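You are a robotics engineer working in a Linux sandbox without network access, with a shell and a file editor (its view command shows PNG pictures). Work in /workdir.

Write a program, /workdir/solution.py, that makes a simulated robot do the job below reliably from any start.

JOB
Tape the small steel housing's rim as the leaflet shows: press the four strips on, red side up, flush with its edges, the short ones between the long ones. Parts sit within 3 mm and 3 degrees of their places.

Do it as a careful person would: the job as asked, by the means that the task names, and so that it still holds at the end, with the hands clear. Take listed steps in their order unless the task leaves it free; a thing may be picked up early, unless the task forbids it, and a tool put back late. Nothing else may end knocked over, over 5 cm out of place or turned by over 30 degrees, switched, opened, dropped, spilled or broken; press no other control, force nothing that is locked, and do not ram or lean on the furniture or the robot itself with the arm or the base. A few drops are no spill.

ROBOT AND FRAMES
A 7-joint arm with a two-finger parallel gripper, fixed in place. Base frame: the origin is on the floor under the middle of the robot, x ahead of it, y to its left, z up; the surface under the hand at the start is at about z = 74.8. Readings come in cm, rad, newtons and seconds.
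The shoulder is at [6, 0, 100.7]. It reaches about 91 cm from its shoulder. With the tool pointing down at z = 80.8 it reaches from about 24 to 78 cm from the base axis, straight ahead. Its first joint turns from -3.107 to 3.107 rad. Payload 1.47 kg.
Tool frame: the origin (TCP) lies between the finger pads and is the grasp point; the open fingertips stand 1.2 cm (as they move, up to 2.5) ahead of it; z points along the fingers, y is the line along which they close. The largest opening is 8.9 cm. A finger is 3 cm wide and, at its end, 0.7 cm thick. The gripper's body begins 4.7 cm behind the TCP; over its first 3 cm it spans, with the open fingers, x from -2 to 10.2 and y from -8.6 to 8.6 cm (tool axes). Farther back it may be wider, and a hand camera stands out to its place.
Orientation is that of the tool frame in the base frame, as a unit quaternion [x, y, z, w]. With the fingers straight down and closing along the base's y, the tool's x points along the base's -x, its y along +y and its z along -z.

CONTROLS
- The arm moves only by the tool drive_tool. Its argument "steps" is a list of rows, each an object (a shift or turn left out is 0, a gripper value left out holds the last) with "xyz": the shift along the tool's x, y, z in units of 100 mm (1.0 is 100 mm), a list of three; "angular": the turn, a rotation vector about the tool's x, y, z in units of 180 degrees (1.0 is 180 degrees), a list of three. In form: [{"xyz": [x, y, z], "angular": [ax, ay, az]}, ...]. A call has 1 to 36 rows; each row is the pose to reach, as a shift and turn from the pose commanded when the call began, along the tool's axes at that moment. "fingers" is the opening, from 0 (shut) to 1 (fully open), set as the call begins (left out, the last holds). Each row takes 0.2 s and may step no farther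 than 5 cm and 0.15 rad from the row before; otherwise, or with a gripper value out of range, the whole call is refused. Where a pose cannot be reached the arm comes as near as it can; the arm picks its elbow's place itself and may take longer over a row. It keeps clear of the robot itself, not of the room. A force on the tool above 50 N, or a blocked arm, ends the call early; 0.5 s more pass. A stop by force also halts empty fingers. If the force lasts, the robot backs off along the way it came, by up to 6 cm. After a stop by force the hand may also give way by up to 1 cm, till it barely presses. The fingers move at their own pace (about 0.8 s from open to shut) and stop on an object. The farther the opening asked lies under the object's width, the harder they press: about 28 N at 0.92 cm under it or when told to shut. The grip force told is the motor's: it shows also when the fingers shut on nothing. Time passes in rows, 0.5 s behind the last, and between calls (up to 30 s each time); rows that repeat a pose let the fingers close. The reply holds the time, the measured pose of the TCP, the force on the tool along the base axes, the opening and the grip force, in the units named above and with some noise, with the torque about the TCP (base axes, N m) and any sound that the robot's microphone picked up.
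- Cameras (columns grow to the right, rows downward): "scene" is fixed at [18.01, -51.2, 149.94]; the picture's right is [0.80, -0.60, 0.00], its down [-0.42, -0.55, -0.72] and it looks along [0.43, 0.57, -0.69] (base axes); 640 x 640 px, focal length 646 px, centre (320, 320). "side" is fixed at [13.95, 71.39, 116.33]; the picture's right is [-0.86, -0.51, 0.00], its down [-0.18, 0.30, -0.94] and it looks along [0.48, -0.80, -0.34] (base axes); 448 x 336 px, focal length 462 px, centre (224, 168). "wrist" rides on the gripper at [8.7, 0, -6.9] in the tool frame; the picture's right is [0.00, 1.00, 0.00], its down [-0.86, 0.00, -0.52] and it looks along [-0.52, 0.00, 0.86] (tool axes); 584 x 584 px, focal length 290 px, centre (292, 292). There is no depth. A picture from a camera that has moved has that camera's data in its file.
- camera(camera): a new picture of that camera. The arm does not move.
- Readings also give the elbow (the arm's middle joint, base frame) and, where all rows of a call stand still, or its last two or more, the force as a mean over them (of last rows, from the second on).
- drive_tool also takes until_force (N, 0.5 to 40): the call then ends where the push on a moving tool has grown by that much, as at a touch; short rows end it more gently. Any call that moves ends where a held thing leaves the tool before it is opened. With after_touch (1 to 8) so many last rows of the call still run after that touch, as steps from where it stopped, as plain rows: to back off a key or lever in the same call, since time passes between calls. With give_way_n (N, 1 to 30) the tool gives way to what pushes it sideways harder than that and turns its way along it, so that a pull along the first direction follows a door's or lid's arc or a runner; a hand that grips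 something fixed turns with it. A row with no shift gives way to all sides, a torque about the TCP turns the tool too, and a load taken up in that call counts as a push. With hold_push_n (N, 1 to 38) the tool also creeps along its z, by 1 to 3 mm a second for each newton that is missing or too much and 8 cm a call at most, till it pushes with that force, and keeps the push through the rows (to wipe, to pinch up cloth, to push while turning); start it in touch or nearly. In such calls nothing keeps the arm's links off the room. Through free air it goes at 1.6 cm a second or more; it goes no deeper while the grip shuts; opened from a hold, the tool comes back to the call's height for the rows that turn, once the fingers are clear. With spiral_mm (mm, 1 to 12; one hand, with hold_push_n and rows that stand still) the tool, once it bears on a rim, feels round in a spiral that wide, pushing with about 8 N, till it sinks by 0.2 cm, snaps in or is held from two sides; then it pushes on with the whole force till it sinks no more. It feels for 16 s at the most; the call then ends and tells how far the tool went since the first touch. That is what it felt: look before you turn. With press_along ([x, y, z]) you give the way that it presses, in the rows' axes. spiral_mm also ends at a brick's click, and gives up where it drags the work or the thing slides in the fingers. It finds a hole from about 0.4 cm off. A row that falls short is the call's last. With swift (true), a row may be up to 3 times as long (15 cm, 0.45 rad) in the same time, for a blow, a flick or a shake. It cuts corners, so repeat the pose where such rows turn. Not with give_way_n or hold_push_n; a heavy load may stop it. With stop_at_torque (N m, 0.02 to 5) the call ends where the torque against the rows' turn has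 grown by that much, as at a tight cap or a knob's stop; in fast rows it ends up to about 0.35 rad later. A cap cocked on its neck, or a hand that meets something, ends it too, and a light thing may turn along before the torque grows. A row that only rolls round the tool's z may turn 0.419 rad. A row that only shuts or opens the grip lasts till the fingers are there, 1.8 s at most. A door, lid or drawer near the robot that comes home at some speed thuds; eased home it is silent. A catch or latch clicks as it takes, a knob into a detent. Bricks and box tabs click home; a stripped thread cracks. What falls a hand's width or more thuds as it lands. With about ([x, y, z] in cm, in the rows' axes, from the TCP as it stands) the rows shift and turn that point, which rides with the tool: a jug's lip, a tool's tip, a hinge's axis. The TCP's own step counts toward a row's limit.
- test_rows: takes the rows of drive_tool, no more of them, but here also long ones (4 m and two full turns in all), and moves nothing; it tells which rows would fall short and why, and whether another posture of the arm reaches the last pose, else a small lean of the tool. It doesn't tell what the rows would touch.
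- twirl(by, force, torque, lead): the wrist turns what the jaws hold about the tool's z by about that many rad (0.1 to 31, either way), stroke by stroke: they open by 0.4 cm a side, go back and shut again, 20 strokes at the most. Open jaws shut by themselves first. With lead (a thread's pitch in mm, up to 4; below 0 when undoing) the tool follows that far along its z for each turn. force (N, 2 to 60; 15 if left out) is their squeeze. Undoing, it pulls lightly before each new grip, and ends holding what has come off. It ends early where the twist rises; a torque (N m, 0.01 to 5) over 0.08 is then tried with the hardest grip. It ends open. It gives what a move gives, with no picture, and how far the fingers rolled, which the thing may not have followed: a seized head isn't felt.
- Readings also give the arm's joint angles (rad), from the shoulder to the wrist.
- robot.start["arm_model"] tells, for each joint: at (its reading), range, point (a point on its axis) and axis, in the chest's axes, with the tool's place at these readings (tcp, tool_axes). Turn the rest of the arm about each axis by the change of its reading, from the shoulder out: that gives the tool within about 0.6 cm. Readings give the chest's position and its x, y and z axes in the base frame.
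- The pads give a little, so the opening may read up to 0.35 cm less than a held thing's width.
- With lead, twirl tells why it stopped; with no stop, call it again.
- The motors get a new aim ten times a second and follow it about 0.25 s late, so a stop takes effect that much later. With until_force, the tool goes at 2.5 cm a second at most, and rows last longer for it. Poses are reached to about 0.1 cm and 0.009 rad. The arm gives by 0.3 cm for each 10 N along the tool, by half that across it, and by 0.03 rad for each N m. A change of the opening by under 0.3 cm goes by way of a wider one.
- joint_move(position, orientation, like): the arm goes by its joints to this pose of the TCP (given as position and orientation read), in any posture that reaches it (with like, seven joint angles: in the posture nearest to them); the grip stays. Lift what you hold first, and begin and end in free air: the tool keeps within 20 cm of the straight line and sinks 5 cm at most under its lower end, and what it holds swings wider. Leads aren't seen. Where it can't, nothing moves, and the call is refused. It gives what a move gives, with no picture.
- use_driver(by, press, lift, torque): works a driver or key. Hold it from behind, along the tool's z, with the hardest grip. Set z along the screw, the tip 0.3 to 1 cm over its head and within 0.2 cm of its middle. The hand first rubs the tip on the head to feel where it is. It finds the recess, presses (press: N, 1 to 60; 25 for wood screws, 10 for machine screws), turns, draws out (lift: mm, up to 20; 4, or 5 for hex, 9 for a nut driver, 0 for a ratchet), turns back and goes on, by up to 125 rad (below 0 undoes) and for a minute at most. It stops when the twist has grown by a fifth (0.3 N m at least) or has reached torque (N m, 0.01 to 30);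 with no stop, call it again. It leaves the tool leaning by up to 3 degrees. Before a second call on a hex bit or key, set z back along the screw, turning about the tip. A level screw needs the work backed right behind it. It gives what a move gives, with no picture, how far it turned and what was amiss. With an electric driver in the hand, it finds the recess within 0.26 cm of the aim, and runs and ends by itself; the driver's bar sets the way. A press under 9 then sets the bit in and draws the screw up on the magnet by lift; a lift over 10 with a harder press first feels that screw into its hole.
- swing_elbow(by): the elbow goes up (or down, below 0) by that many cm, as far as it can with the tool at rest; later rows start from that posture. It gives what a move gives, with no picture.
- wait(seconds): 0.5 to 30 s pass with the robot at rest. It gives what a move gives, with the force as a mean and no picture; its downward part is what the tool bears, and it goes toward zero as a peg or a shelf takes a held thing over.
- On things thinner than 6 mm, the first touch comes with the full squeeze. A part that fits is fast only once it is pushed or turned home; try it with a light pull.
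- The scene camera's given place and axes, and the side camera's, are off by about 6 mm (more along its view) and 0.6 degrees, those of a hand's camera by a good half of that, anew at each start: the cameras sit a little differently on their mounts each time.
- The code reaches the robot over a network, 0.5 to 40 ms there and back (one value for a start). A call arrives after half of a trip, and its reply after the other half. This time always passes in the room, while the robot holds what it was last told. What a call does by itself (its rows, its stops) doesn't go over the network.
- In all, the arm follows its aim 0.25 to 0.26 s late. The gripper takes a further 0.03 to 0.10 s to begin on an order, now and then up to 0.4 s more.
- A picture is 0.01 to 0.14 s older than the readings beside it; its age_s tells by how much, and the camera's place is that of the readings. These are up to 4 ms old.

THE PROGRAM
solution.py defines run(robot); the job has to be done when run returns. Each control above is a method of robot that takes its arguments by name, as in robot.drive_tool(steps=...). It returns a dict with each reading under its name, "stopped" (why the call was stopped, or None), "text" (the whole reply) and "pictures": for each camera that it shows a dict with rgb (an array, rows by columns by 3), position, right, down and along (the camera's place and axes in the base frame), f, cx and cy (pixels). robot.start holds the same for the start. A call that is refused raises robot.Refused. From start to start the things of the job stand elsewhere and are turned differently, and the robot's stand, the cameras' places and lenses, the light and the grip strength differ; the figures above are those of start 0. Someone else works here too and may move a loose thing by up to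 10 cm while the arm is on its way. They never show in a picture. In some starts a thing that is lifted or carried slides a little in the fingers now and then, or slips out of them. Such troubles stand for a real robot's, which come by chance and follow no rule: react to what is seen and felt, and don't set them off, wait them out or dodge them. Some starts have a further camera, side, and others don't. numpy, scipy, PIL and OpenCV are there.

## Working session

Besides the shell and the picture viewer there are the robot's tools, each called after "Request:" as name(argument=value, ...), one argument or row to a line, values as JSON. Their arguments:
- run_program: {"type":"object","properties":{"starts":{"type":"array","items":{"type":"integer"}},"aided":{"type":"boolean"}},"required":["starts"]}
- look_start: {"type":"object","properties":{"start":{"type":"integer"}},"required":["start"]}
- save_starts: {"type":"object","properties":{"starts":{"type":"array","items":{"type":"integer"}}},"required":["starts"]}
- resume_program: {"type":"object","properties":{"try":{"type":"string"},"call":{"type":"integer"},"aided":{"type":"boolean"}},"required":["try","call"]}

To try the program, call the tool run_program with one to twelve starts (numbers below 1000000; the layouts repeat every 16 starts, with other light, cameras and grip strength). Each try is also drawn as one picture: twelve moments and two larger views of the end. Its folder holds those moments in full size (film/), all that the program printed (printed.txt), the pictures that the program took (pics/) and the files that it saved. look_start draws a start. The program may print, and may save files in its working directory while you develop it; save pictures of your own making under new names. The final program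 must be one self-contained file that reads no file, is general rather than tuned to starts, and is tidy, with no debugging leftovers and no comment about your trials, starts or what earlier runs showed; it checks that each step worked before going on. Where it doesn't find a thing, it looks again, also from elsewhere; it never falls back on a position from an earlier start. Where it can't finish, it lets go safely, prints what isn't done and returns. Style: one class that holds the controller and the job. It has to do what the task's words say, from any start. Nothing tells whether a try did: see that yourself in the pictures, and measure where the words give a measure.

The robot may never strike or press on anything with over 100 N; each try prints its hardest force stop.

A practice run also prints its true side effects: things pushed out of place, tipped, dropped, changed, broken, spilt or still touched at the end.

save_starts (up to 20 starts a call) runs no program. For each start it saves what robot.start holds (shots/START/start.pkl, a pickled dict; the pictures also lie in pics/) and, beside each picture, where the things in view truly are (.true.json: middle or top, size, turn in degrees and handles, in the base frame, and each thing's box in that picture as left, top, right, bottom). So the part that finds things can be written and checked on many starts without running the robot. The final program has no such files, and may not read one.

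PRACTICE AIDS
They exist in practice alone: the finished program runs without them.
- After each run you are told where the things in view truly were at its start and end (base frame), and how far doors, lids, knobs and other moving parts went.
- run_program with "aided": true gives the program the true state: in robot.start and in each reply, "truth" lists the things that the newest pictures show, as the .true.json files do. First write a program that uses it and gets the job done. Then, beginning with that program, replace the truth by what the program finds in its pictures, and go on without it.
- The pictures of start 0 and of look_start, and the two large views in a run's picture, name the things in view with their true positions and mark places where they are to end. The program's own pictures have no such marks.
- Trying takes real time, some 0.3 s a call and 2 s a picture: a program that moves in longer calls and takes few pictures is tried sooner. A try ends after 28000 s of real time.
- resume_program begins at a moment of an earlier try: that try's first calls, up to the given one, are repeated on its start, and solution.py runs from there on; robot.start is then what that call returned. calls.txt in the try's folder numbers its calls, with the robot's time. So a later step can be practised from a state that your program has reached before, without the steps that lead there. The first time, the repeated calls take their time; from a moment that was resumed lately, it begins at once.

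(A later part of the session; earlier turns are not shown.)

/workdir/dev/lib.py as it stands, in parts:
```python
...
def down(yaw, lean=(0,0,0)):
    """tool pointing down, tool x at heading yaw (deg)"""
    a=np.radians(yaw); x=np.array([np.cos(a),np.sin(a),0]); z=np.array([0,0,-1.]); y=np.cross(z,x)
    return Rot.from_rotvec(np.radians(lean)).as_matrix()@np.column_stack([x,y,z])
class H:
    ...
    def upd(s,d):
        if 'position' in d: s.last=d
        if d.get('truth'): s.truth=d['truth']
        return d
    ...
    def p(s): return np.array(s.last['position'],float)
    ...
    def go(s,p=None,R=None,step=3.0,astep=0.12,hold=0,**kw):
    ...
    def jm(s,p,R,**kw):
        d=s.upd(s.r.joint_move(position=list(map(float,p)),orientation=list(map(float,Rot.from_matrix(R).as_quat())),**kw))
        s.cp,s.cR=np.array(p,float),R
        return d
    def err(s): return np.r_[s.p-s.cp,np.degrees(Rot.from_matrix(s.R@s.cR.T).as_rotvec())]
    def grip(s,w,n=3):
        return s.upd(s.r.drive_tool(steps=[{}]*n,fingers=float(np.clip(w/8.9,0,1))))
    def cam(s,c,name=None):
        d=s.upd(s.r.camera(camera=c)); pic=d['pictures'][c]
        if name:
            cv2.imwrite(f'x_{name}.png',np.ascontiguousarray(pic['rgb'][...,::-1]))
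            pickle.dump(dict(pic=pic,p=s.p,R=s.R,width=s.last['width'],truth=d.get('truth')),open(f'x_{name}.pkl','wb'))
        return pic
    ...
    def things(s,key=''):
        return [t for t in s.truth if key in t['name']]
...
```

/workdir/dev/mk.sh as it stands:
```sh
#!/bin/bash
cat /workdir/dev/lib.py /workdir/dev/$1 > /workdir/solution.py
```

```bash
cd /workdir; d=runs/010_start0; head -14 $d/printed.txt | cut -c1-140
```

```text
grip [ 58.74 -27.49  80.11] [-0.1, -0.8, -0.4] 1.9 7.9 [([58.8, -27.5, 78.1], -91.0, 0, [77.9, 78.2])]
over [ 50.4  -15.12  88.  ] [-0.3, 0.4, 0.1] 1.9 8.1 [([50.4, -15.1, 86.0], -90.0, 0, [85.8, 86.1])]
low [ 50.21 -15.2   85.24] [0.0, 0.4, -0.5] 1.9 7.6 [([50.2, -15.2, 83.2], -90.0, 0, [83.1, 83.4])]
touch [ 50.3  -15.27  84.72] [-0.4, -0.5, 0.5] 1.9 8.1 [([50.3, -15.3, 82.7], -90.0, 0, [82.5, 82.8])]
open [ 50.3  -15.27  84.72] [1.0, -0.9, 0.7] 3.0 0.0 [([50.3, -15.3, 81.9], -90.0, 0, [81.4, 82.5])]
F0 regrip [ 50.3  -19.26  84.32] [0.5, -0.1, 1.6] 1.85 8.4 [([50.3, -15.3, 82.0], -90.0, 0, [81.5, 82.4])]
  pull [ 50.33 -19.42  84.26] [-0.4, 0.2, -1.2] 1.85 8.5 [([50.3, -15.4, 82.1], -90.0, 9, [81.5, 82.8])]
  pull [ 50.27 -19.56  84.33] [-1.1, -1.0, 1.3] 1.85 8.8 [([50.3, -15.6, 82.3], -90.0, 13, [81.6, 83.0])]
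  pull [ 50.29 -19.62  84.29] [0.0, -0.3, -0.6] 1.85 8.3 [([50.3, -15.6, 82.0], -90.0, 1, [81.5, 82.5])]
  back [ 50.29 -19.14  84.32] [0.0, 1.9, 0.1] 1.85 8.7 [([50.3, -15.1, 82.1], -90.0, 2, [81.6, 82.5])]
  lift [ 50.34 -18.93  85.46] [-1.9, -0.1, -0.4] 1.85 8.5 [([50.3, -15.0, 82.9], -90.0, 3, [82.2, 83.6])]
pressed [ 50.3  -10.92  84.87] [-0.6, -0.3, 0.8] time_s: 76.5 position: [50.3, -10.92, 84.87] orientation: [0.708, 0.706, -0.002,
pressed [ 50.33 -14.03  84.87] [0.1, 0.2, -0.1] time_s: 82.6 position: [50.33, -14.03, 84.87] orientation: [0.708, 0.706, -0.002
F3 regrip [ 50.25 -19.27  84.26] [0.2, -0.3, 0.4] 1.88 8.0 [([50.3, -15.1, 82.3], -90.0, 0, [82.1, 82.4])]
```

```bash
cd /workdir/dev && cat > e8.py <<'E'
def L(h,tag,name=None,key='short',f=lambda t:t['centre'][0]<62,pic=True):
    d=h.upd(h.r.wait(seconds=3.0)); t=[]
    if pic: h.cam('wrist',name); t=[t for t in h.things(key) if f(t)]
    print(tag,h.p,d['force'],[(a['centre'],a['tilt'],a['foot_top_z']) for a in t])
def run(robot):
    h=H(robot)
    h.jm([58.8,-27.5,90],down(89)); h.grip(3.0)
    h.go([58.8,-27.5,80.1],step=1,hold=2)
    h.grip(1.65,5)
    h.go([58.8,-27.5,90],step=1.5)
    h.go([50.3,-14.6,88],down(90),step=1.5)
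    h.go([50.3,-14.6,85.3],step=0.5,hold=2)
    h.go([50.3,-14.6,84.3],step=0.1,until_force=3)
    h.grip(3)
    for F,n,mode in ((4,3,'peel'),(30,12,'peel'),(4,3,'shear'),(30,12,'shear')):
        h.go([h.cp[0],h.cp[1],87])
        h.grip(0.2)
        for y in (-10.5,-12.5,-14.5,-16):
            h.go([50.3,y,85.6]); h.go([50.3,y,85.0]); t0=h.last['time_s']
            d=h.upd(robot.drive_tool(steps=[{}]*n,hold_push_n=F)); print('pressed',h.p,d['force'],round(d['time_s']-t0,1),d['stopped']); 
            if y==-10.5 and F==4: print(d['text'])
            h.cp=h.p+[0,0,-d['force'][2]*0.03]; h.go([50.3,y,86.0]); h.cp=h.p
        h.grip(3)
        h.go([50.3,-19.2,87]); h.go([50.3,-19.2,84.45],step=.5,hold=2); h.grip(1.5,4); L(h,f'F{F} regrip')
        if mode=='peel':
            for dz in (.2,.4,.6,.9,1.3,2):
                h.go([50.3,-19.2+dz*dz*.12,84.45+dz],step=0.1,hold=2); L(h,'  lift')
        else:
            for dy in (.15,.3,.45,.6,.75,.9):
                h.go([50.3,-19.2-dy,84.45],step=0.1,hold=2); L(h,'  pull',pic=False)
            h.go([50.3,-19.2,86.45],step=0.1,hold=2)
        h.go([50.3,-19.2,84.5],step=0.1,hold=2)
        h.grip(3)
    h.go([50.3,-19.2,95])
E
./mk.sh e8.py
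```

```text
(no output)
```

Request:
run_program(
  starts=[0],
  aided=true,
)

```text
start 0: the program ran to its end; ended at 303 s after 176 calls; force stops 0; side effects: none; picture: runs/011_start0/film.png
truly, at the start (base frame, cm): long foam tape strip middle [58.9, 25.1, 77.7], turned -90.0 degrees; long foam tape strip middle [64.9, 23.5, 77.7], turned -90.0 degrees; short foam tape strip middle [58.8, -27.5, 78.1], turned -91.0 degrees; short foam tape strip middle [64.8, -27.9, 78.1], turned -88.0 degrees; small steel housing middle [57.3, -4.7, 78.7], turned -90.0 degrees
truly, at the end (base frame, cm): long foam tape strip middle [58.9, 25.1, 77.7], turned -90.0 degrees; long foam tape strip middle [64.9, 23.5, 77.7], turned -90.0 degrees; short foam tape strip middle [50.2, -14.4, 82.2], turned -90.0 degrees; short foam tape strip middle [64.8, -27.9, 78.1], turned -88.0 degrees; small steel housing middle [57.3, -4.8, 78.7], turned -90.0 degrees; taping leaflet middle [88.0, -10.5, 87.3], turned -93.0 degrees
, -0.3] [([50.3, -14.6, 82.5], 8, [82.2, 82.8])]
  lift [ 50.28 -19.15  85.03] [0.0, 0.5, 0.0] [([50.3, -14.6, 82.6], 14, [82.2, 83.0])]
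  lift [ 50.29 -19.15  85.25] [0.1, -0.5, -0.1] [([50.3, -14.6, 82.7], 15, [82.2, 83.2])]
  lift [ 50.29 -19.11  85.68] [0.1, 1.2, -0.1] [([50.3, -14.6, 82.9], 16, [82.2, 83.6])]
  lift [ 50.28 -18.81  86.47] [0.4, 0.2, 1.5] [([50.3, -14.4, 83.3], 27, [82.2, 84.4])]
pressed [ 50.44 -10.7   84.83] [0.4, -0.8, 3.6] 1.2 None
time_s: 165.1
position: [50.44, -10.7, 84.83]
orientation: [0.708, 0.706, 0.0, 0.003]
force: [0.4, -0.8, 3.6]
mean force: [-0.44, -0.24, 3.11]
moment: [-0.01, 0.01, -0.03]
width: 0.0
gripper_force: 6.6
joint angles: [0.274, 0.145, -0.515, 2.258, 0.101, 0.754, -1.88]
elbow: [15.29, -0.12, 128.96]
joints allow a turn about the tool's z of: [5.585, -1.222]
chest position: [-0.01, -0.01, 100.71]
chest axes: [[1.0, 0.0, 0.0001], [0.0, 1.0, 0.0], [-0.0001, 0.0, 1.0]]
STOP stopped in row 1: the held thing left the tool; the commanded pose is now the measured one
pressed [ 50.42 -12.54  84.81] [-1.1, 0.9, 6.2] 1.2 None
STOP stopped in row 1: the held thing left the tool; the commanded pose is now the measured one
pressed [ 50.36 -14.53  84.86] [-0.5, -0.1, 2.6] 1.1 None
pressed [ 50.43 -15.94  84.86] [0.7, 1.1, 3.3] 1.2 None
F4 regrip [ 50.31 -19.16  84.35] [0.0, 0.7, -0.1] [([50.4, -14.6, 82.3], 0, [82.1, 82.4])]
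  pull [ 50.31 -19.24  84.35] [0.5, 2.7, -0.4] []
  pull [ 50.3  -19.61  84.37] [-0.7, 0.2, 0.0] []
  pull [ 50.3  -19.61  84.37] [-1.0, -0.7, 0.2] []
  pull [ 50.29 -19.65  84.46] [-1.0, 3.0, 0.0] []
  pull [ 50.27 -19.91  84.55] [1.2, -1.7, 0.0] []
  pull [ 50.3  -19.9   84.41] [-0.1, 2.6, 0.4] []
pressed [ 50.34 -10.5   84.8 ] [-11.8, 4.3, 29.9] 2.9 None
STOP stopped in row 1: the held thing left the tool; the commanded pose is now the measured one
pressed [ 50.29 -12.6   84.81] [-12.8, 2.7, 29.5] 3.0 None
STOP stopped in row 1: the held thing left the tool; the commanded pose is now the measured one
pressed [ 50.56 -14.67  84.87] [-8.4, 3.9, 28.4] 3.0 None
pressed [ 50.58 -16.04  84.84] [-7.0, 3.1, 27.6] 2.9 None
F30 regrip [ 50.31 -19.18  84.56] [1.1, 0.8, 0.9] [([50.3, -14.4, 82.3], 0, [82.1, 82.4])]
  pull [ 50.31 -19.24  84.57] [0.5, 2.5, -0.2] []
  pull [ 50.25 -19.39  84.67] [0.3, 1.0, -0.7] []
  pull [ 50.29 -19.62  84.63] [0.9, 1.3, 0.1] []
  pull [ 50.17 -19.79  84.64] [-1.1, -1.1, -0.4] []
  pull [ 50.29 -19.83  84.51] [-2.1, 0.4, 2.1] []
  pull [ 50.32 -19.94  84.5 ] [0.2, 2.1, -0.3] []
```

```bash
cd /workdir; d=runs/011_start0; grep -v -e '^elbow' -e '^chest' -e '^joint' -e '^orient' -e '^moment' $d/printed.txt | cut -c1-200 | head -48
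```

```text
pressed [ 50.27 -10.51  84.85] [-0.8, -0.4, 3.8] 1.2 None
time_s: 25.2
position: [50.27, -10.51, 84.85]
force: [-0.8, -0.4, 3.8]
mean force: [-0.48, -0.07, 3.09]
width: 0.0
gripper_force: 6.0
STOP stopped in row 1: the held thing left the tool; the commanded pose is now the measured one
pressed [ 50.27 -12.56  84.83] [-0.8, -0.8, 3.4] 1.1 None
STOP stopped in row 1: the held thing left the tool; the commanded pose is now the measured one
pressed [ 50.29 -14.46  84.84] [-1.3, -0.2, 5.3] 1.1 None
STOP stopped in row 1: the held thing left the tool; the commanded pose is now the measured one
pressed [ 50.37 -16.14  84.83] [-1.3, 1.5, 6.7] 1.2 None
STOP stopped in row 1: the held thing left the tool; the commanded pose is now the measured one
F4 regrip [ 50.22 -19.19  84.38] [0.5, -0.4, -0.1] [([50.2, -14.7, 82.3], 0, [82.1, 82.4])]
  lift [ 50.22 -19.16  84.55] [0.6, 1.7, 0.1] [([50.2, -14.7, 82.4], 5, [82.2, 82.6])]
  lift [ 50.22 -19.18  84.83] [0.9, 0.3, -0.4] [([50.2, -14.7, 82.5], 7, [82.2, 82.9])]
  lift [ 50.14 -19.25  84.91] [-0.3, 0.7, 0.1] [([50.1, -14.7, 82.6], 12, [82.2, 83.0])]
  lift [ 50.16 -19.13  85.4 ] [-0.7, 0.4, 0.2] [([50.1, -14.7, 82.8], 23, [82.2, 83.5])]
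  lift [ 50.3  -19.09  85.8 ] [0.3, 0.0, -0.6] [([50.3, -14.6, 83.0], 11, [82.2, 83.9])]
  lift [ 50.29 -18.71  86.38] [-0.9, 0.3, 0.8] [([50.3, -14.3, 83.3], 14, [82.2, 84.4])]
pressed [ 50.73 -10.52  84.8 ] [-10.6, 2.1, 32.3] 3.0 None
STOP stopped in row 1: the held thing left the tool; the commanded pose is now the measured one
pressed [ 50.5  -12.53  84.83] [-12.2, 4.8, 30.2] 3.0 None
STOP stopped in row 1: the held thing left the tool; the commanded pose is now the measured one
pressed [ 50.4  -14.43  84.81] [-13.2, 4.4, 31.4] 2.9 None
STOP stopped in row 1: the held thing left the tool; the commanded pose is now the measured one
pressed [ 50.29 -15.93  84.82] [-12.6, 2.9, 31.3] 2.9 None
STOP stopped in row 1: the held thing left the tool; the commanded pose is now the measured one
F30 regrip [ 50.31 -19.22  84.46] [0.2, 0.5, -0.5] [([50.3, -14.7, 82.3], 0, [82.1, 82.4])]
  lift [ 50.28 -19.2   84.66] [0.0, 0.4, 0.8] [([50.3, -14.7, 82.4], 5, [82.2, 82.6])]
  lift [ 50.29 -19.21  84.79] [0.4, 0.5, -0.3] [([50.3, -14.6, 82.5], 8, [82.2, 82.8])]
  lift [ 50.28 -19.15  85.03] [0.0, 0.5, 0.0] [([50.3, -14.6, 82.6], 14, [82.2, 83.0])]
  lift [ 50.29 -19.15  85.25] [0.1, -0.5, -0.1] [([50.3, -14.6, 82.7], 15, [82.2, 83.2])]
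  lift [ 50.29 -19.11  85.68] [0.1, 1.2, -0.1] [([50.3, -14.6, 82.9], 16, [82.2, 83.6])]
  lift [ 50.28 -18.81  86.47] [0.4, 0.2, 1.5] [([50.3, -14.4, 83.3], 27, [82.2, 84.4])]
pressed [ 50.44 -10.7   84.83] [0.4, -0.8, 3.6] 1.2 None
time_s: 165.1
position: [50.44, -10.7, 84.83]
force: [0.4, -0.8, 3.6]
mean force: [-0.44, -0.24, 3.11]
width: 0.0
gripper_force: 6.6
STOP stopped in row 1: the held thing left the tool; the commanded pose is now the measured one
pressed [ 50.42 -12.54  84.81] [-1.1, 0.9, 6.2] 1.2 None
STOP stopped in row 1: the held thing left the tool; the commanded pose is now the measured one
pressed [ 50.36 -14.53  84.86] [-0.5, -0.1, 2.6] 1.1 None
pressed [ 50.43 -15.94  84.86] [0.7, 1.1, 3.3] 1.2 None
```

```bash
cd /workdir; python3 - <<'E'
import cv2, numpy as np
a=cv2.imread('runs/003_start0/x_b2.png')[190:350,30:575]
a=cv2.resize(a,None,fx=3,fy=3,interpolation=cv2.INTER_CUBIC)
b=cv2.imread('runs/008_start0/x_a.png')[300:460,200:400]; b=np.clip((b/255.)**0.6*255,0,255).astype(np.uint8)
c=cv2.imread('runs/010_start0/x_b.png')[200:480,190:410]; c=np.clip((c/255.)**0.6*255,0,255).astype(np.uint8)
b=cv2.resize(b,(700,560),interpolation=cv2.INTER_CUBIC); c=cv2.resize(c,(440,560),interpolation=cv2.INTER_CUBIC)
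r=np.zeros((560,a.shape[1],3),np.uint8); r[:,:700]=b; r[:,700:1140]=c
cv2.imwrite('v.png',np.vstack([a,r]))
E
```

```text
(no output)
```

View /workdir/v.png

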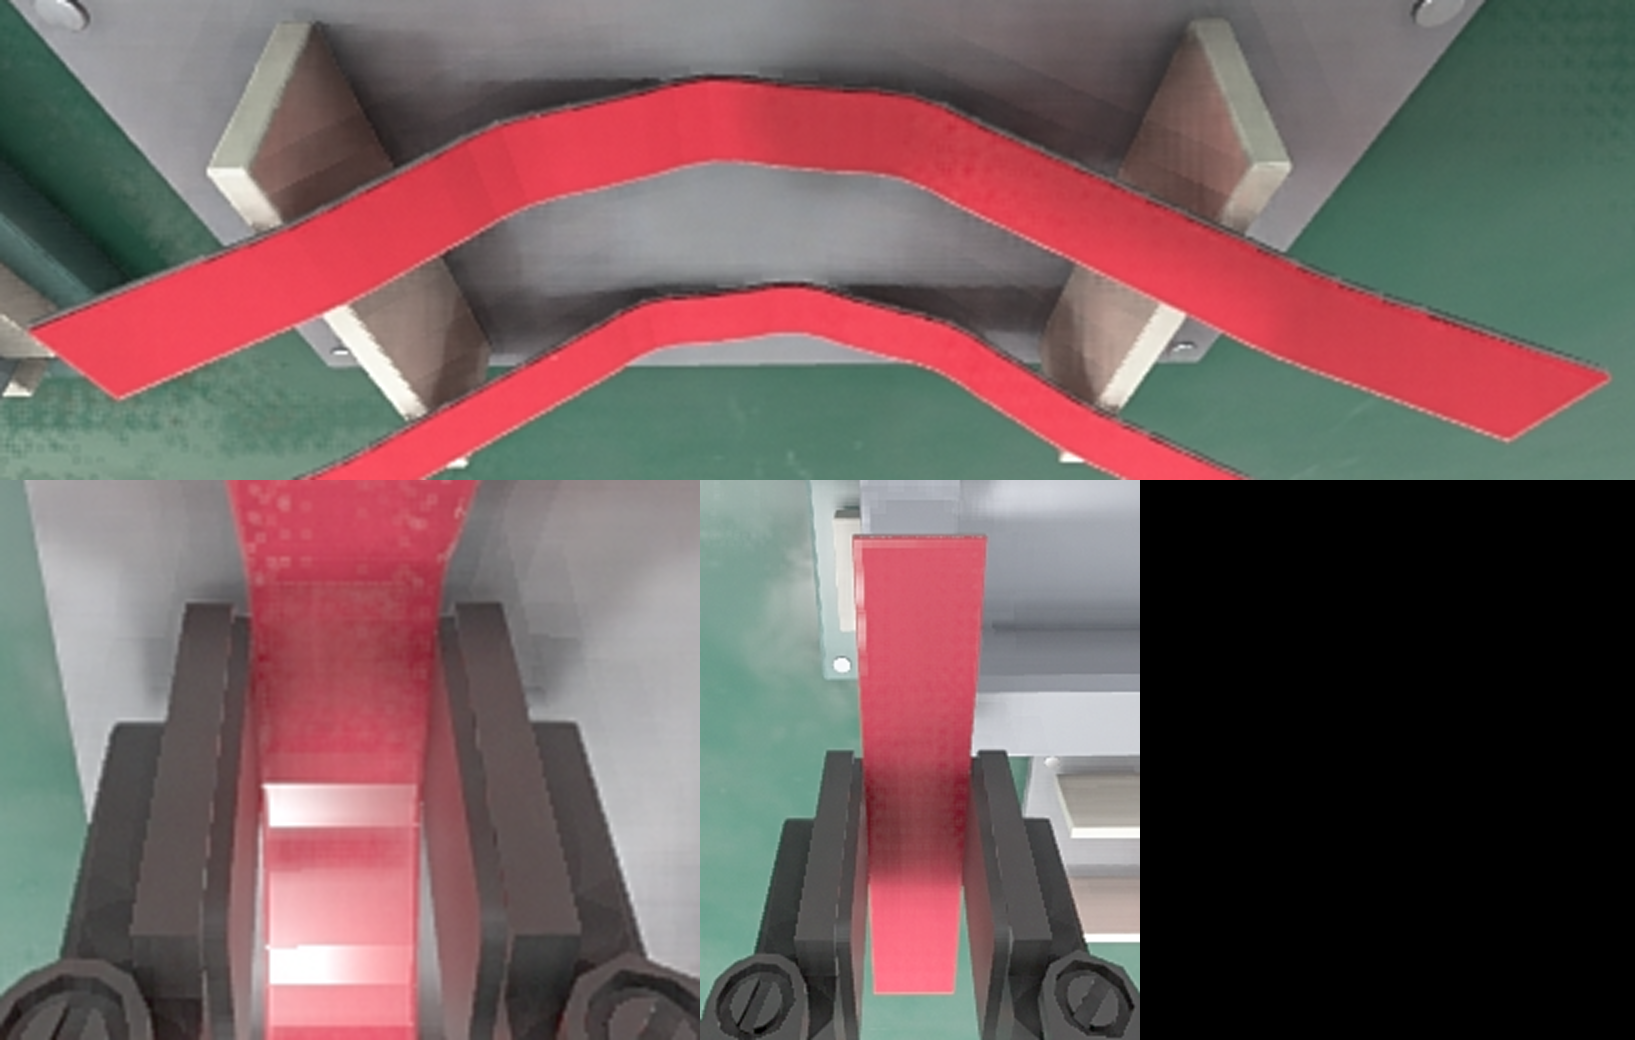

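```bash
cd /workdir/dev && cat > e9.py <<'E'
def st(h,near,key):
    h.cam('wrist'); ts=h.things(key)
    if not ts: return None
    return min(ts,key=lambda t:np.linalg.norm(np.array(t['centre'][:2])-near[:2]))
def L(h,tag,key):
    t=st(h,h.p,key); d=h.last
    if t is None: print(tag,'none'); return
    print(' ',tag,'rel',np.array(t['centre'])-h.p,t['yaw'],t['tilt'],np.array(t['foot_top_z'])-h.p[2]+2.5,'w',d['width'],d['gripper_force'])
def must(h,*a,**k):
    for i in range(3):
        d=h.go(*a,**k)
        if not d['stopped']: break
def run(robot):
    h=H(robot)
    h.jm([52,-5,105],down(90)); h.cam('wrist'); T=list(h.truth); h.cam('scene'); T+=h.truth
    hs=[t for t in T if 'housing' in t['name']][0]; c=np.array(hs['centre']); zr=82.2
    jobs=[('long',c+[1.6,29.8,0],c+[-7.03,0,0],90),('long',c+[7.6,28.2,0],c+[7.03,0,0],90),('short',c+[1.5,-22.8,0],c+[0,11.03,0],0),('short',c+[7.5,-23.2,0],c+[0,-11.03,0],0)]
    for key,g,pl,yaw in jobs:
        h.go([h.cp[0],h.cp[1],95]); h.go([g[0]-2,g[1]+2*(key!='long'),92],down(90)); h.grip(3.0)
        t=st(h,g,key); print(key,'expected',g[:2],t['centre'],t['yaw'])
        g=np.array(t['centre']); R=down(t['yaw']+180)
        if key=='long':
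            h.go([g[0],g[1]-(0.3 if g[0]<c[0]+4 else -0.3),78.5],R,hold=2); h.go([h.cp[0],h.cp[1],77],step=.1,until_force=3)
        else: h.go([g[0],g[1],83],R);h.go([g[0],g[1],79.7],R,step=1,hold=2); print('  err',h.err())
        h.grip(1.68,5); L(h,'grip',key); off=(g-h.p)[1]
        must(h,[h.cp[0],h.cp[1],96 if key=='long' else 89],step=1.5); L(h,'lift',key)
        pl=pl+([0,-off,0] if key=='long' else [-off,0,0])
        must(h,[pl[0],pl[1],h.cp[2]],down(yaw),step=1.5); L(h,'over',key)
        if h.last['gripper_force']<2: print('  LOST'); continue
        must(h,[pl[0],pl[1],85.3],step=0.5,hold=2); L(h,'low',key)
        h.go([pl[0],pl[1],84.3],step=0.1,until_force=3); L(h,'touch',key)
        h.grip(2.6); h.go(h.cp+[0,0,2]); t=st(h,pl,key); print('  laid',np.array(t['centre'])-c,t['yaw'],t['foot_top_z'])
        h.grip(0.5); ax=down(yaw)[:,0]
        for s in ([0,3,6,9,10.6,-3,-6,-9,-10.6] if key=='long' else [0,2.5,4.3,-2.5,-4.3]):
            q=np.array([t['centre'][0],t['centre'][1],86.2])+ax*s
            h.go(q); must(h,q-[0,0,1.1],step=.6)
            d=h.upd(robot.drive_tool(steps=[{}]*4,hold_push_n=12)); h.cp=h.p+[0,0,-d['force'][2]*0.03]; must(h,q); h.cp=h.p
        h.go([pl[0],pl[1],92]); t=st(h,pl,key); print('  pressed',np.array(t['centre'])-c,t['yaw'],t['foot_top_z'])
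    h.go([c[0]-3,c[1],100],down(90)); h.cam('wrist','end')
E
./mk.sh e9.py
```

```text
(no output)
```

Request:
run_program(
  starts=[0,1,4,7,9,10],
  aided=true,
)

```text
start 0: the program ran to its end; ended at 190 s after 161 calls; force stops 0; side effects: none; picture: runs/012_start0/film.png
truly, at the start (base frame, cm): long foam tape strip middle [58.9, 25.1, 77.7], turned -90.0 degrees; long foam tape strip middle [64.9, 23.5, 77.7], turned -90.0 degrees; short foam tape strip middle [58.8, -27.5, 78.1], turned -91.0 degrees; short foam tape strip middle [64.8, -27.9, 78.1], turned -88.0 degrees; small steel housing middle [57.3, -4.7, 78.7], turned -90.0 degrees
truly, at the end (base frame, cm): long foam tape strip middle [58.8, 26.4, 77.3], turned -90.0 degrees; long foam tape strip middle [64.5, -4.6, 82.3], turned -90.0 degrees; short foam tape strip middle [57.6, 6.2, 82.3], turned 180.0 degrees; short foam tape strip middle [57.4, -15.7, 82.3], turned 180.0 degrees; small steel housing middle [57.3, -4.7, 78.7], turned -90.0 degrees; taping leaflet middle [88.0, -10.5, 87.3], turned -93.0 degrees
long expected [58.9 25.1] [58.9, 25.1, 77.7] -90.0
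  grip rel [0.   0.37 0.37] -90.0 7 [-0.03  5.77] w 1.88 5.7
STOP stopped in row 9: the held thing left the tool; the commanded pose is now the measured one
  lift rel [ -0.08   1.68 -18.32] -90.0 20 [-18.32 -13.32] w 1.68 0.1
  over rel [ 14.5   28.63 -18.06] -90.0 7 [-18.46 -12.56] w 1.68 0.0
  LOST
long expected [64.9 23.5] [64.9, 23.5, 77.7] -90.0
  grip rel [ 0.1  -0.26  0.39] -90.0 7 [-0.01  5.89] w 1.88 5.9
  lift rel [-0.11  1.69 -5.79] -90.0 7 [-7.79  1.11] w 1.88 5.9
  over rel [-0.09  1.63 -5.84] -90.0 7 [-7.84  1.16] w 1.88 5.6
  low rel [-0.07 -0.33 -2.3 ] -90.0 7 [-0.7  1.1] w 1.88 5.5
  touch rel [ 0.   -0.3  -1.93] -89.0 7 [-0.03  1.07] w 1.88 5.5
  laid [7.1 0.2 3.8] -89.0 [82.2, 82.7]
  pressed [7.1 0.1 3.6] -90.0 [82.2, 82.4]
short expected [ 58.8 -27.5] [58.8, -27.5, 78.1] -91.0
  err [ 0.09  -0.05   0.11  -0.08   0.082 -0.135]
  grip rel [ 0.    0.05 -1.71] -91.0 1 [0.59 0.89] w 1.9 6.8
  lift rel [-0.03  0.09 -1.71] -91.0 1 [0.69 0.89] w 1.9 6.3
  over rel [ 0.05 -0.04 -2.42] 180.0 0 [-0.32  0.58] w 1.9 6.5
  low rel [ 0.09 -0.03 -2.42] -180.0 0 [-0.42  0.58] w 1.9 6.5
  touch rel [ 0.13 -0.04 -2.18] -180.0 0 [0.02 0.62] w 1.9 6.7
  laid [ 0.2 10.9  3.7] 180.0 [82.2, 82.6]
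  pressed [ 0.3 10.9  3.6] 180.0 [82.2, 82.4]
short expected [ 64.8 -27.9] [64.8, -27.9, 78.1] -88.0
  err [ 0.02   0.     0.1   -0.489  0.154 -0.055]
  grip rel [-0.02 -0.01 -1.71] -88.0 0 [0.59 0.89] w 1.85 5.7
  lift rel [-0.01  0.   -2.34] -88.0 1 [-0.34  0.66] w 1.85 5.5
  over rel [-0.01 -0.06 -2.33] 180.0 0 [-0.33  0.67] w 1.85 5.2
  low rel [-0.03 -0.02 -2.38] 180.0 0 [-0.38  0.62] w 1.85 5.3
  touch rel [ 0.03  0.01 -2.15] 180.0 0 [0.05 0.65] w 1.85 5.1
  laid [  0.1 -11.    3.8] 180.0 [82.2, 82.8]
STOP stopped in row 1: the held thing left the tool; the commanded pose is now the measured one
  pressed [  0.1 -11.    3.6] 180.0 [82.2, 82.4]

start 1: the program ran to its end; ended at 213 s after 178 calls; force stops 0; side effects: none; picture: runs/012_start1/film.png
truly, at the start (base frame, cm): long foam tape strip middle [63.9, 20.1, 77.7], turned -90.0 degrees; long foam tape strip middle [69.9, 18.5, 77.7], turned -90.0 degrees; short foam tape strip middle [63.8, -32.5, 78.1], turned -91.0 degrees; short foam tape strip middle [69.8, -32.9, 78.1], turned -89.0 degrees
truly, at the end (base frame, cm): long foam tape strip middle [55.4, -9.7, 82.3], turned -90.0 degrees; long foam tape strip middle [69.3, -9.9, 82.3], turned -90.0 degrees; short foam tape strip middle [67.6, -25.9, 74.2], turned 178.0 degrees; short foam tape strip middle [62.3, -20.7, 82.3], turned -180.0 degrees; small steel housing middle [62.3, -9.7, 78.7], turned -90.0 degrees; taping leaflet middle [89.9, -4.7, 87.3], turned -97.0 degrees
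long expected [63.9 20.1] [63.9, 20.1, 77.7] -90.0
  grip rel [-0.02  0.34  0.36] -90.0 7 [-0.04  5.76] w 1.88 8.2
  lift rel [-0.05 -1.45 -5.66] -90.0 7 [-7.66  1.24] w 1.88 8.6
  over rel [-0.04 -1.48 -5.71] -90.0 7 [-7.71  1.19] w 1.88 8.4
  low rel [-0.02  0.57 -2.16] -90.0 7 [-0.46  1.24] w 1.88 8.3
  touch rel [-0.03  0.51 -1.92] -90.0 7 [-0.02  1.18] w 1.88 8.5
  laid [-7.   0.   3.7] -90.0 [82.2, 82.6]
  pressed [-7.   0.   3.6] -90.0 [82.2, 82.4]
long expected [69.9 18.5] [69.9, 18.5, 77.7] -90.0
  grip rel [ 0.05 -0.33  0.37] -90.0 7 [-0.03  5.77] w 1.89 7.9
  lift rel [-0.07  1.45 -5.79] -90.0 7 [-7.69  1.21] w 1.89 8.3
  over rel [-0.07  1.38 -5.62] -90.0 7 [-7.52  1.28] w 1.89 7.9
  low rel [ 0.05 -0.54 -2.18] -90.0 7 [-0.58  1.22] w 1.89 8.1
  touch rel [ 0.   -0.49 -1.89] -90.0 6 [0.01 1.21] w 1.89 8.3
  laid [ 7.  -0.2  3.7] -90.0 [82.2, 82.5]
STOP stopped in row 1: the held thing left the tool; the commanded pose is now the measured one
  pressed [ 7.  -0.2  3.6] -90.0 [82.2, 82.4]
short expected [ 63.8 -32.5] [63.8, -32.5, 78.1] -91.0
  err [0.09  0.01  0.04  0.001 0.162 0.028]
  grip rel [ 0.01 -0.01 -1.65] -91.0 1 [0.65 0.95] w 1.88 5.3
  lift rel [ 0.    0.01 -1.69] -91.0 1 [0.71 0.91] w 1.88 5.3
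STOP stopped in row 12: the held thing left the tool; the commanded pose is now the measured one
  over rel [  1.75 -24.66  -9.63] -129.0 75 [-12.53  -1.63] w 1.6 0.1
  LOST
short expected [ 69.8 -32.9] [69.8, -32.9, 78.1] -89.0
  err [ 0.15   0.05   0.16  -0.159 -0.326  0.297]
  grip rel [-0.05 -0.06 -1.76] -89.0 1 [0.54 0.84] w 1.87 5.0
  lift rel [-0.03 -0.1  -1.8 ] -89.0 1 [0.5 0.9] w 1.87 4.7
  over rel [-0.07 -0.02 -2.42] -180.0 1 [-0.42  0.58] w 1.87 5.1
  low rel [-0.05 -0.05 -2.16] -180.0 2 [0.04 0.54] w 1.87 4.9
  touch rel [-0.05 -0.05 -2.17] -180.0 1 [0.03 0.53] w 1.87 5.9
  laid [ -0.1 -11.    3.7] -180.0 [82.2, 82.6]
STOP stopped in row 1: the held thing left the tool; the commanded pose is now the measured one
  pressed [  0.  -11.    3.6] -180.0 [82.2, 82.4]

start 4: the program ran to its end; ended at 193 s after 162 calls; force stops 0; side effects: none; picture: runs/012_start4/film.png
truly, at the start (base frame, cm): long foam tape strip middle [58.9, 30.1, 77.7], turned -90.0 degrees; long foam tape strip middle [64.9, 28.5, 77.7], turned -90.0 degrees; short foam tape strip middle [58.8, -22.5, 78.1], turned -91.0 degrees; short foam tape strip middle [64.8, -22.9, 78.1], turned -88.0 degrees; small steel housing middle [57.3, 0.3, 78.7], turned -90.0 degrees
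truly, at the end (base frame, cm): long foam tape strip middle [58.9, 29.7, 77.9], turned -90.0 degrees; long foam tape strip middle [64.3, 0.2, 82.3], turned -90.0 degrees; short foam tape strip middle [57.5, 11.3, 82.3], turned 180.0 degrees; short foam tape strip middle [57.5, -10.7, 82.3], turned -180.0 degrees; small steel housing middle [57.4, 0.3, 78.7], turned -90.0 degrees; taping leaflet middle [83.4, 0.2, 87.3], turned -90.0 degrees
long expected [58.9 30.1] [58.9, 30.1, 77.7] -90.0
  grip rel [-0.01  0.28  0.36] -90.0 7 [0.06 5.76] w 1.88 3.9
STOP stopped in row 11: the held thing left the tool; the commanded pose is now the measured one
  lift rel [  0.32  -0.06 -17.92] -90.0 0 [-18.52 -12.32] w 1.68 0.1
  over rel [  8.66  29.75 -17.83] -90.0 0 [-18.43 -12.23] w 1.68 0.0
  LOST
long expected [64.9 28.5] [64.9, 28.5, 77.7] -90.0
  grip rel [ 0.06 -0.11  0.37] -90.0 7 [-0.03  5.87] w 1.89 3.6
  lift rel [-0.05 -0.52 -6.5 ] -90.0 7 [-8.6  0.6] w 1.89 4.0
  over rel [ 0.01 -0.52 -6.63] -90.0 6 [-8.73  0.37] w 1.89 4.2
  low rel [-0.03 -0.15 -2.61] -90.0 6 [-0.61  0.49] w 1.89 4.2
  touch rel [-0.06 -0.18 -2.43] -90.0 1 [-0.03  0.27] w 1.89 4.1
  laid [ 6.8 -0.1  3.6] -90.0 [82.2, 82.4]
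  pressed [ 6.9 -0.1  3.6] -90.0 [82.2, 82.4]
short expected [ 58.8 -22.5] [58.8, -22.5, 78.1] -91.0
  err [-0.06   0.13   0.03  -0.083 -0.242  0.109]
  grip rel [ 0.06 -0.13 -1.63] -91.0 0 [0.67 0.97] w 1.86 3.7
  lift rel [ 0.04 -0.08 -1.69] -91.0 0 [0.71 1.01] w 1.86 4.5
  over rel [-0.06  0.03 -2.08] -180.0 1 [0.02 0.82] w 1.86 3.9
  low rel [-0.14 -0.04 -2.03] 180.0 1 [0.07 0.87] w 1.86 3.5
  touch rel [-0.04 -0.05 -2.04] 180.0 1 [0.06 0.86] w 1.86 4.1
  laid [ 0.2 11.   3.6] 180.0 [82.2, 82.4]
STOP stopped in row 1: the held thing left the tool; the commanded pose is now the measured one
STOP stopped in row 1: the held thing left the tool; the commanded pose is now the measured one
  pressed [ 0.2 11.   3.6] 180.0 [82.2, 82.4]
short expected [ 64.8 -22.9] [64.8, -22.9, 78.1] -88.0
  err [ 0.08   0.04  -0.14  -0.085  0.242  0.107]
  grip rel [ 0.02  0.07 -1.46] -88.0 0 [0.94 1.14] w 1.89 3.7
  lift rel [-0.04  0.05 -1.5 ] -88.0 0 [0.9 1.2] w 1.89 4.3
  over rel [ 0.08 -0.04 -2.13] -180.0 0 [-0.13  0.87] w 1.89 4.1
  low rel [ 0.09  0.03 -2.16] -180.0 0 [-0.16  0.84] w 1.89 4.0
  touch rel [ 0.05 -0.01 -2.07] -180.0 0 [0.03 0.83] w 1.89 4.1
  laid [  0.2 -11.    3.7] -180.0 [82.2, 82.7]
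  pressed [  0.2 -11.    3.6] -180.0 [82.2, 82.4]

start 7: the program ran to its end; ended at 244 s after 211 calls; force stops 0; side effects: none; picture: runs/012_start7/film.png
truly, at the start (base frame, cm): long foam tape strip middle [58.9, 20.1, 77.7], turned -90.0 degrees; long foam tape strip middle [64.9, 18.5, 77.7], turned -90.0 degrees; short foam tape strip middle [58.8, -32.5, 78.1], turned -91.0 degrees; short foam tape strip middle [64.8, -32.9, 78.1], turned -88.0 degrees; small steel housing middle [57.3, -9.7, 78.7], turned -90.0 degrees; taping leaflet middle [89.0, -17.2, 87.3], turned -93.0 degrees
truly, at the end (base frame, cm): long foam tape strip middle [50.4, -9.6, 82.3], turned -90.0 degrees; long foam tape strip middle [64.5, -9.6, 82.3], turned -90.0 degrees; short foam tape strip middle [57.2, 1.2, 82.3], turned -180.0 degrees; short foam tape strip middle [57.3, -20.6, 82.3], turned 180.0 degrees; small steel housing middle [57.4, -9.7, 78.7], turned -90.0 degrees; taping leaflet middle [89.0, -17.2, 87.3], turned -93.0 degrees
long expected [58.9 20.1] [58.9, 20.1, 77.7] -90.0
  grip rel [-0.03  0.3   0.37] -90.0 6 [0.07 5.77] w 1.87 4.5
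  lift rel [-0.05 -1.5  -5.68] -90.0 6 [-7.68  1.22] w 1.87 4.8
  over rel [-0.06 -1.52 -5.74] -90.0 7 [-7.64  1.26] w 1.87 4.7
  low rel [-0.01  0.49 -2.25] -90.0 7 [-0.65  1.25] w 1.87 4.7
  touch rel [ 0.03  0.47 -2.06] -90.0 3 [0.04 0.94] w 1.87 4.7
  laid [-7.   0.1  3.7] -90.0 [82.2, 82.7]
STOP stopped in row 1: the held thing left the tool; the commanded pose is now the measured one
STOP stopped in row 1: the held thing left the tool; the commanded pose is now the measured one
STOP stopped in row 1: the held thing left the tool; the commanded pose is now the measured one
STOP stopped in row 1: the held thing left the tool; the commanded pose is now the measured one
STOP stopped in row 1: the held thing left the tool; the commanded pose is now the measured one
  pressed [-7.   0.1  3.6] -90.0 [82.2, 82.4]
long expected [64.9 18.5] [64.9, 18.5, 77.7] -90.0
  grip rel [-0.02 -0.35  0.38] -90.0 7 [-0.02  5.78] w 1.9 4.4
  lift rel [ 0.03  1.51 -5.78] -90.0 7 [-7.68  1.22] w 1.9 3.7
  over rel [ 0.03  1.59 -5.79] -90.0 7 [-7.79  1.21] w 1.9 4.6
  low rel [-0.05 -0.5  -2.23] -90.0 7 [-0.73  1.17] w 1.9 4.3
  touch rel [ 0.02 -0.46 -1.98] -90.0 6 [0.02 1.02] w 1.9 4.1
  laid [7.1 0.1 3.7] -90.0 [82.2, 82.6]
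  pressed [7.1 0.1 3.6] -90.0 [82.2, 82.4]
short expected [ 58.8 -32.5] [58.8, -32.5, 78.1] -91.0
  err [ 0.08  -0.13  -0.08   0.083  0.242  0.028]
  grip rel [ 0.02  0.13 -1.53] -91.0 0 [0.77 1.07] w 1.9 3.5
  lift rel [ 0.01  0.1  -2.59] -91.0 1 [-0.59  0.51] w 1.9 4.3
  over rel [ 0.13  0.03 -2.62] -180.0 1 [-0.62  0.48] w 1.9 4.7
  low rel [ 0.14 -0.05 -2.6 ] -180.0 1 [-0.6  0.5] w 1.9 4.6
  touch rel [ 0.1  -0.03 -2.31] -180.0 1 [-0.01  0.49] w 1.9 4.2
  laid [-0.1 10.9  3.7] -180.0 [82.2, 82.7]
  pressed [-0.1 10.9  3.6] -180.0 [82.2, 82.4]
short expected [ 64.8 -32.9] [64.8, -32.9, 78.1] -88.0
  err [-0.12   0.09  -0.06   0.327 -0.156 -0.217]
  grip rel [ 0.02 -0.08 -1.55] -88.0 0 [0.75 1.05] w 1.91 4.3
  lift rel [-0.02 -0.09 -1.62] -88.0 1 [0.78 1.08] w 1.91 4.0
  over rel [-0.04  0.   -1.6 ] 180.0 1 [0.8 1.1] w 1.91 3.6
  low rel [-0.07 -0.01 -1.58] 180.0 1 [0.82 1.02] w 1.91 3.9
  touch rel [-0.07  0.04 -1.59] 180.0 1 [0.81 1.11] w 1.91 4.1
  laid [  0.  -10.9   3.6] 179.0 [82.2, 82.4]
STOP stopped in row 1: the held thing left the tool; the commanded pose is now the measured one
  pressed [  0.  -10.9   3.6] 180.0 [82.2, 82.4]

start 9: the program ran to its end; ended at 164 s after 132 calls; force stops 0; side effects: none; picture: runs/012_start9/film.png
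truly, at the start (base frame, cm): long foam tape strip middle [63.9, 15.1, 77.7], turned -90.0 degrees; long foam tape strip middle [69.9, 13.5, 77.7], turned -90.0 degrees; short foam tape strip middle [63.8, -37.5, 78.1], turned -91.0 degrees; short foam tape strip middle [69.8, -37.9, 78.1], turned -89.0 degrees; small steel housing middle [62.3, -14.7, 78.7], turned -90.0 degrees
truly, at the end (base frame, cm): long foam tape strip middle [55.3, -14.7, 82.3], turned -90.0 degrees; long foam tape strip middle [69.8, 12.7, 77.4], turned -90.0 degrees; short foam tape strip middle [62.2, -3.7, 82.3], turned 180.0 degrees; short foam tape strip middle [69.8, -37.9, 78.1], turned -89.0 degrees; small steel housing middle [62.3, -14.7, 78.7], turned -90.0 degrees; taping leaflet middle [88.2, -12.0, 87.3], turned -101.0 degrees
long expected [63.9 15.1] [63.9, 15.1, 77.7] -90.0
  grip rel [-0.03  0.28  0.36] -90.0 7 [-0.04  5.76] w 1.9 6.5
  lift rel [ 0.04 -1.55 -5.67] -90.0 7 [-7.67  1.23] w 1.9 7.1
  over rel [ 0.02 -1.57 -5.77] -90.0 7 [-7.67  1.23] w 1.9 7.5
  low rel [-0.02  0.51 -2.19] -90.0 7 [-0.59  1.21] w 1.9 7.0
  touch rel [ 0.    0.46 -1.93] -90.0 5 [0.07 0.97] w 1.9 7.3
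  laid [-7.   0.   3.8] -90.0 [82.2, 82.8]
STOP stopped in row 1: the held thing left the tool; the commanded pose is now the measured one
  pressed [-7.   0.   3.6] -90.0 [82.2, 82.4]
long expected [69.9 13.5] [69.9, 13.5, 77.7] -90.0
  grip rel [ 0.01 -0.35  0.37] -90.0 7 [-0.03  5.77] w 1.89 4.5
STOP stopped in row 10: the held thing left the tool; the commanded pose is now the measured one
  lift rel [ -0.17  -1.07 -18.43] -90.0 15 [-18.53 -13.43] w 1.72 0.1
  over rel [-13.88  -0.39 -13.65] -90.0 0 [-11.25 -11.05] w 1.72 0.2
  LOST
short expected [ 63.8 -37.5] [63.8, -37.5, 78.1] -91.0
  err [-0.09   0.03  -0.18   0.083  0.242  0.028]
  grip rel [-0.01 -0.04 -1.43] -91.0 0 [0.87 1.17] w 1.88 4.2
  lift rel [-0.01 -0.1  -1.47] -91.0 0 [0.93 1.23] w 1.88 4.1
  over rel [-0.04  0.02 -1.41] -180.0 0 [0.89 1.19] w 1.88 3.6
  low rel [-0.06 -0.02 -1.41] -180.0 0 [0.89 1.19] w 1.88 4.2
  touch rel [-0.11 -0.01 -1.46] -180.0 0 [0.94 1.24] w 1.88 4.5
  laid [-0.1 11.   3.6] 180.0 [82.2, 82.4]
STOP stopped in row 1: the held thing left the tool; the commanded pose is now the measured one
  pressed [-0.1 11.   3.6] 180.0 [82.2, 82.4]
short expected [ 69.8 -37.9] [69.8, -37.9, 78.1] -89.0
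  err [-1.38   2.43   3.21  -0.158 -0.488 -4.888]
  grip rel [ 1.38 -2.43 -4.81] -89.0 0 [-2.51 -2.21] w 1.7 0.0
  lift rel [  1.58  -2.58 -10.68] -89.0 0 [-8.38 -8.08] w 1.7 0.1
  over rel [  5.47 -15.01 -10.57] -89.0 0 [-8.27 -7.97] w 1.7 0.1
  LOST

start 10: the program ran to its end; ended at 190 s after 146 calls; force stops 1, the hardest at 69 N; side effects: rim long is still touched; picture: runs/012_start10/film.png
truly, at the start (base frame, cm): long foam tape strip middle [63.9, 30.1, 77.7], turned -90.0 degrees; long foam tape strip middle [69.9, 28.5, 77.7], turned -90.0 degrees; short foam tape strip middle [63.8, -22.5, 78.1], turned -91.0 degrees; short foam tape strip middle [69.8, -22.9, 78.1], turned -89.0 degrees
truly, at the end (base frame, cm): long foam tape strip middle [55.3, 0.3, 82.3], turned -90.0 degrees; long foam tape strip middle [58.6, -1.5, 97.1], turned -2.0 degrees; short foam tape strip middle [61.2, -22.0, 74.5], turned -27.0 degrees; short foam tape strip middle [69.8, -23.2, 78.0], turned -90.0 degrees; small steel housing middle [62.3, 0.3, 78.7], turned -90.0 degrees; taping leaflet middle [89.2, 2.5, 87.3], turned -103.0 degrees
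long expected [63.9 30.1] [63.9, 30.1, 77.7] -90.0
  grip rel [-0.01  0.26  0.37] -90.0 7 [-0.03  5.77] w 1.87 6.5
  lift rel [-0.02 -1.61 -5.71] -90.0 7 [-7.71  1.29] w 1.87 5.8
  over rel [ 0.   -1.29 -6.18] -90.0 4 [-7.88  0.52] w 1.87 5.9
  low rel [-0.02  0.28 -2.55] -90.0 4 [-0.65  0.45] w 1.87 6.4
  touch rel [ 0.03  0.34 -2.3 ] -90.0 3 [0.  0.4] w 1.87 6.5
  laid [-7.   0.   3.7] -90.0 [82.2, 82.6]
  pressed [-7.   0.   3.6] -90.0 [82.2, 82.4]
long expected [69.9 28.5] [69.9, 28.5, 77.7] -90.0
  grip rel [0.01 0.1  0.36] -90.0 7 [-0.04  5.76] w 1.88 4.5
  lift rel [ 0.08  0.03 -1.91] -90.0 7 [-0.01  1.29] w 1.88 5.3
STOP stopped in row 7: the force on the tool passed its limit at 69 N (the readings are from after the stop); the commanded pose is now the measured one
  over rel [-0.02  2.63 -6.69] -90.0 14 [-9.19  0.91] w 1.88 5.0
  low rel [-0.04  4.53 -1.11] -90.0 22 [-0.91  3.59] w 1.88 4.3
  touch rel [-0.03  4.38 -0.91] -90.0 23 [-0.71  3.79] w 1.88 4.8
  laid [7.1 4.1 5.7] -90.0 [82.2, 86.6]
  pressed [ 7.  -2.5  7. ] 90.0 [81.6, 89.8]
short expected [ 63.8 -22.5] [61.2, -22.0, 74.5] -27.0
  err [ 0.1    0.05   0.49  -0.138 -0.085 -0.294]
  grip rel [ 0.03 -0.06 -5.32] -27.0 0 [-3.32 -2.32] w 1.51 0.0
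  lift rel [ -0.03  -0.09 -14.59] -27.0 0 [-12.59 -11.59] w 1.51 0.1
  over rel [ -1.17 -33.43 -14.56] -27.0 0 [-12.56 -11.56] w 1.51 0.4
  LOST
short expected [ 69.8 -22.9] [69.8, -22.9, 78.1] -89.0
  err [-0.02   0.17   0.1    0.079  0.244  0.135]
  grip rel [ 0.02 -0.17 -2.31] -90.0 20 [-2.51  2.99] w 1.65 0.3
  lift rel [ -0.11  -0.48 -11.07] -90.0 51 [-11.77  -5.47] w 1.65 0.3
  over rel [ -1.31 -11.36 -14.58] -27.0 0 [-12.58 -11.58] w 1.65 0.6
  LOST
```

```bash
cd /workdir/dev && cat > e10.py <<'E'
def st(h,near,key):
    h.cam('wrist'); ts=h.things(key)
    if not ts: return None
    return min(ts,key=lambda t:np.linalg.norm(np.array(t['centre'][:2])-near[:2]))
def L(h,key):
    t=st(h,h.p,key); d=h.last
    if t is None: return 'none'
    z=np.array(t['foot_top_z'])-h.p[2]+2.5
    return f"[{z[0]:.1f} {z[1]:.1f} t{t['tilt']}]"
def run(robot):
    h=H(robot)
    h.jm([52,-5,105],down(90)); h.cam('wrist'); T=list(h.truth); h.cam('scene'); T+=h.truth
    hs=[t for t in T if 'housing' in t['name']][0]; c=np.array(hs['centre']); key='short'
    g=c+[1.5,-22.8,0]
    for op,depth,off in ((1.68,1.5,0),(1.3,1.5,0),(0.9,1.5,0),(1.3,0.7,0),(0.9,.7,0),(1.3,.7,1.4),(1.68,.7,1.4)):
        h.go([g[0],g[1],88],down(90)); h.grip(3.0)
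        t=st(h,g,key); g=np.array(t['centre']); R=down(t['yaw']+180)
        if abs(g[2]-78.1)>.3: print('gone',t); return
        P=np.array([g[0],g[1]+off,80.45-depth])
        h.go(P,R,step=1,hold=2); h.grip(op,5); out=[L(h,key)]; gf=h.last['gripper_force'],h.last['width']
        for k in range(2):
            h.go(P+[0,0,4],step=1.5); out.append(L(h,key))
            h.go(P+[-3,0,9],down(0),step=1.5); out.append(L(h,key))
            h.go(P+[0,0,4],R,step=1.5); out.append(L(h,key))
            h.go(P+[0,0,1.5],R,step=1.5)
        print(op,depth,off,gf,*out)
        h.go(P,R,step=.5,hold=2); h.grip(3)
E
./mk.sh e10.py
```

```text
(no output)
```

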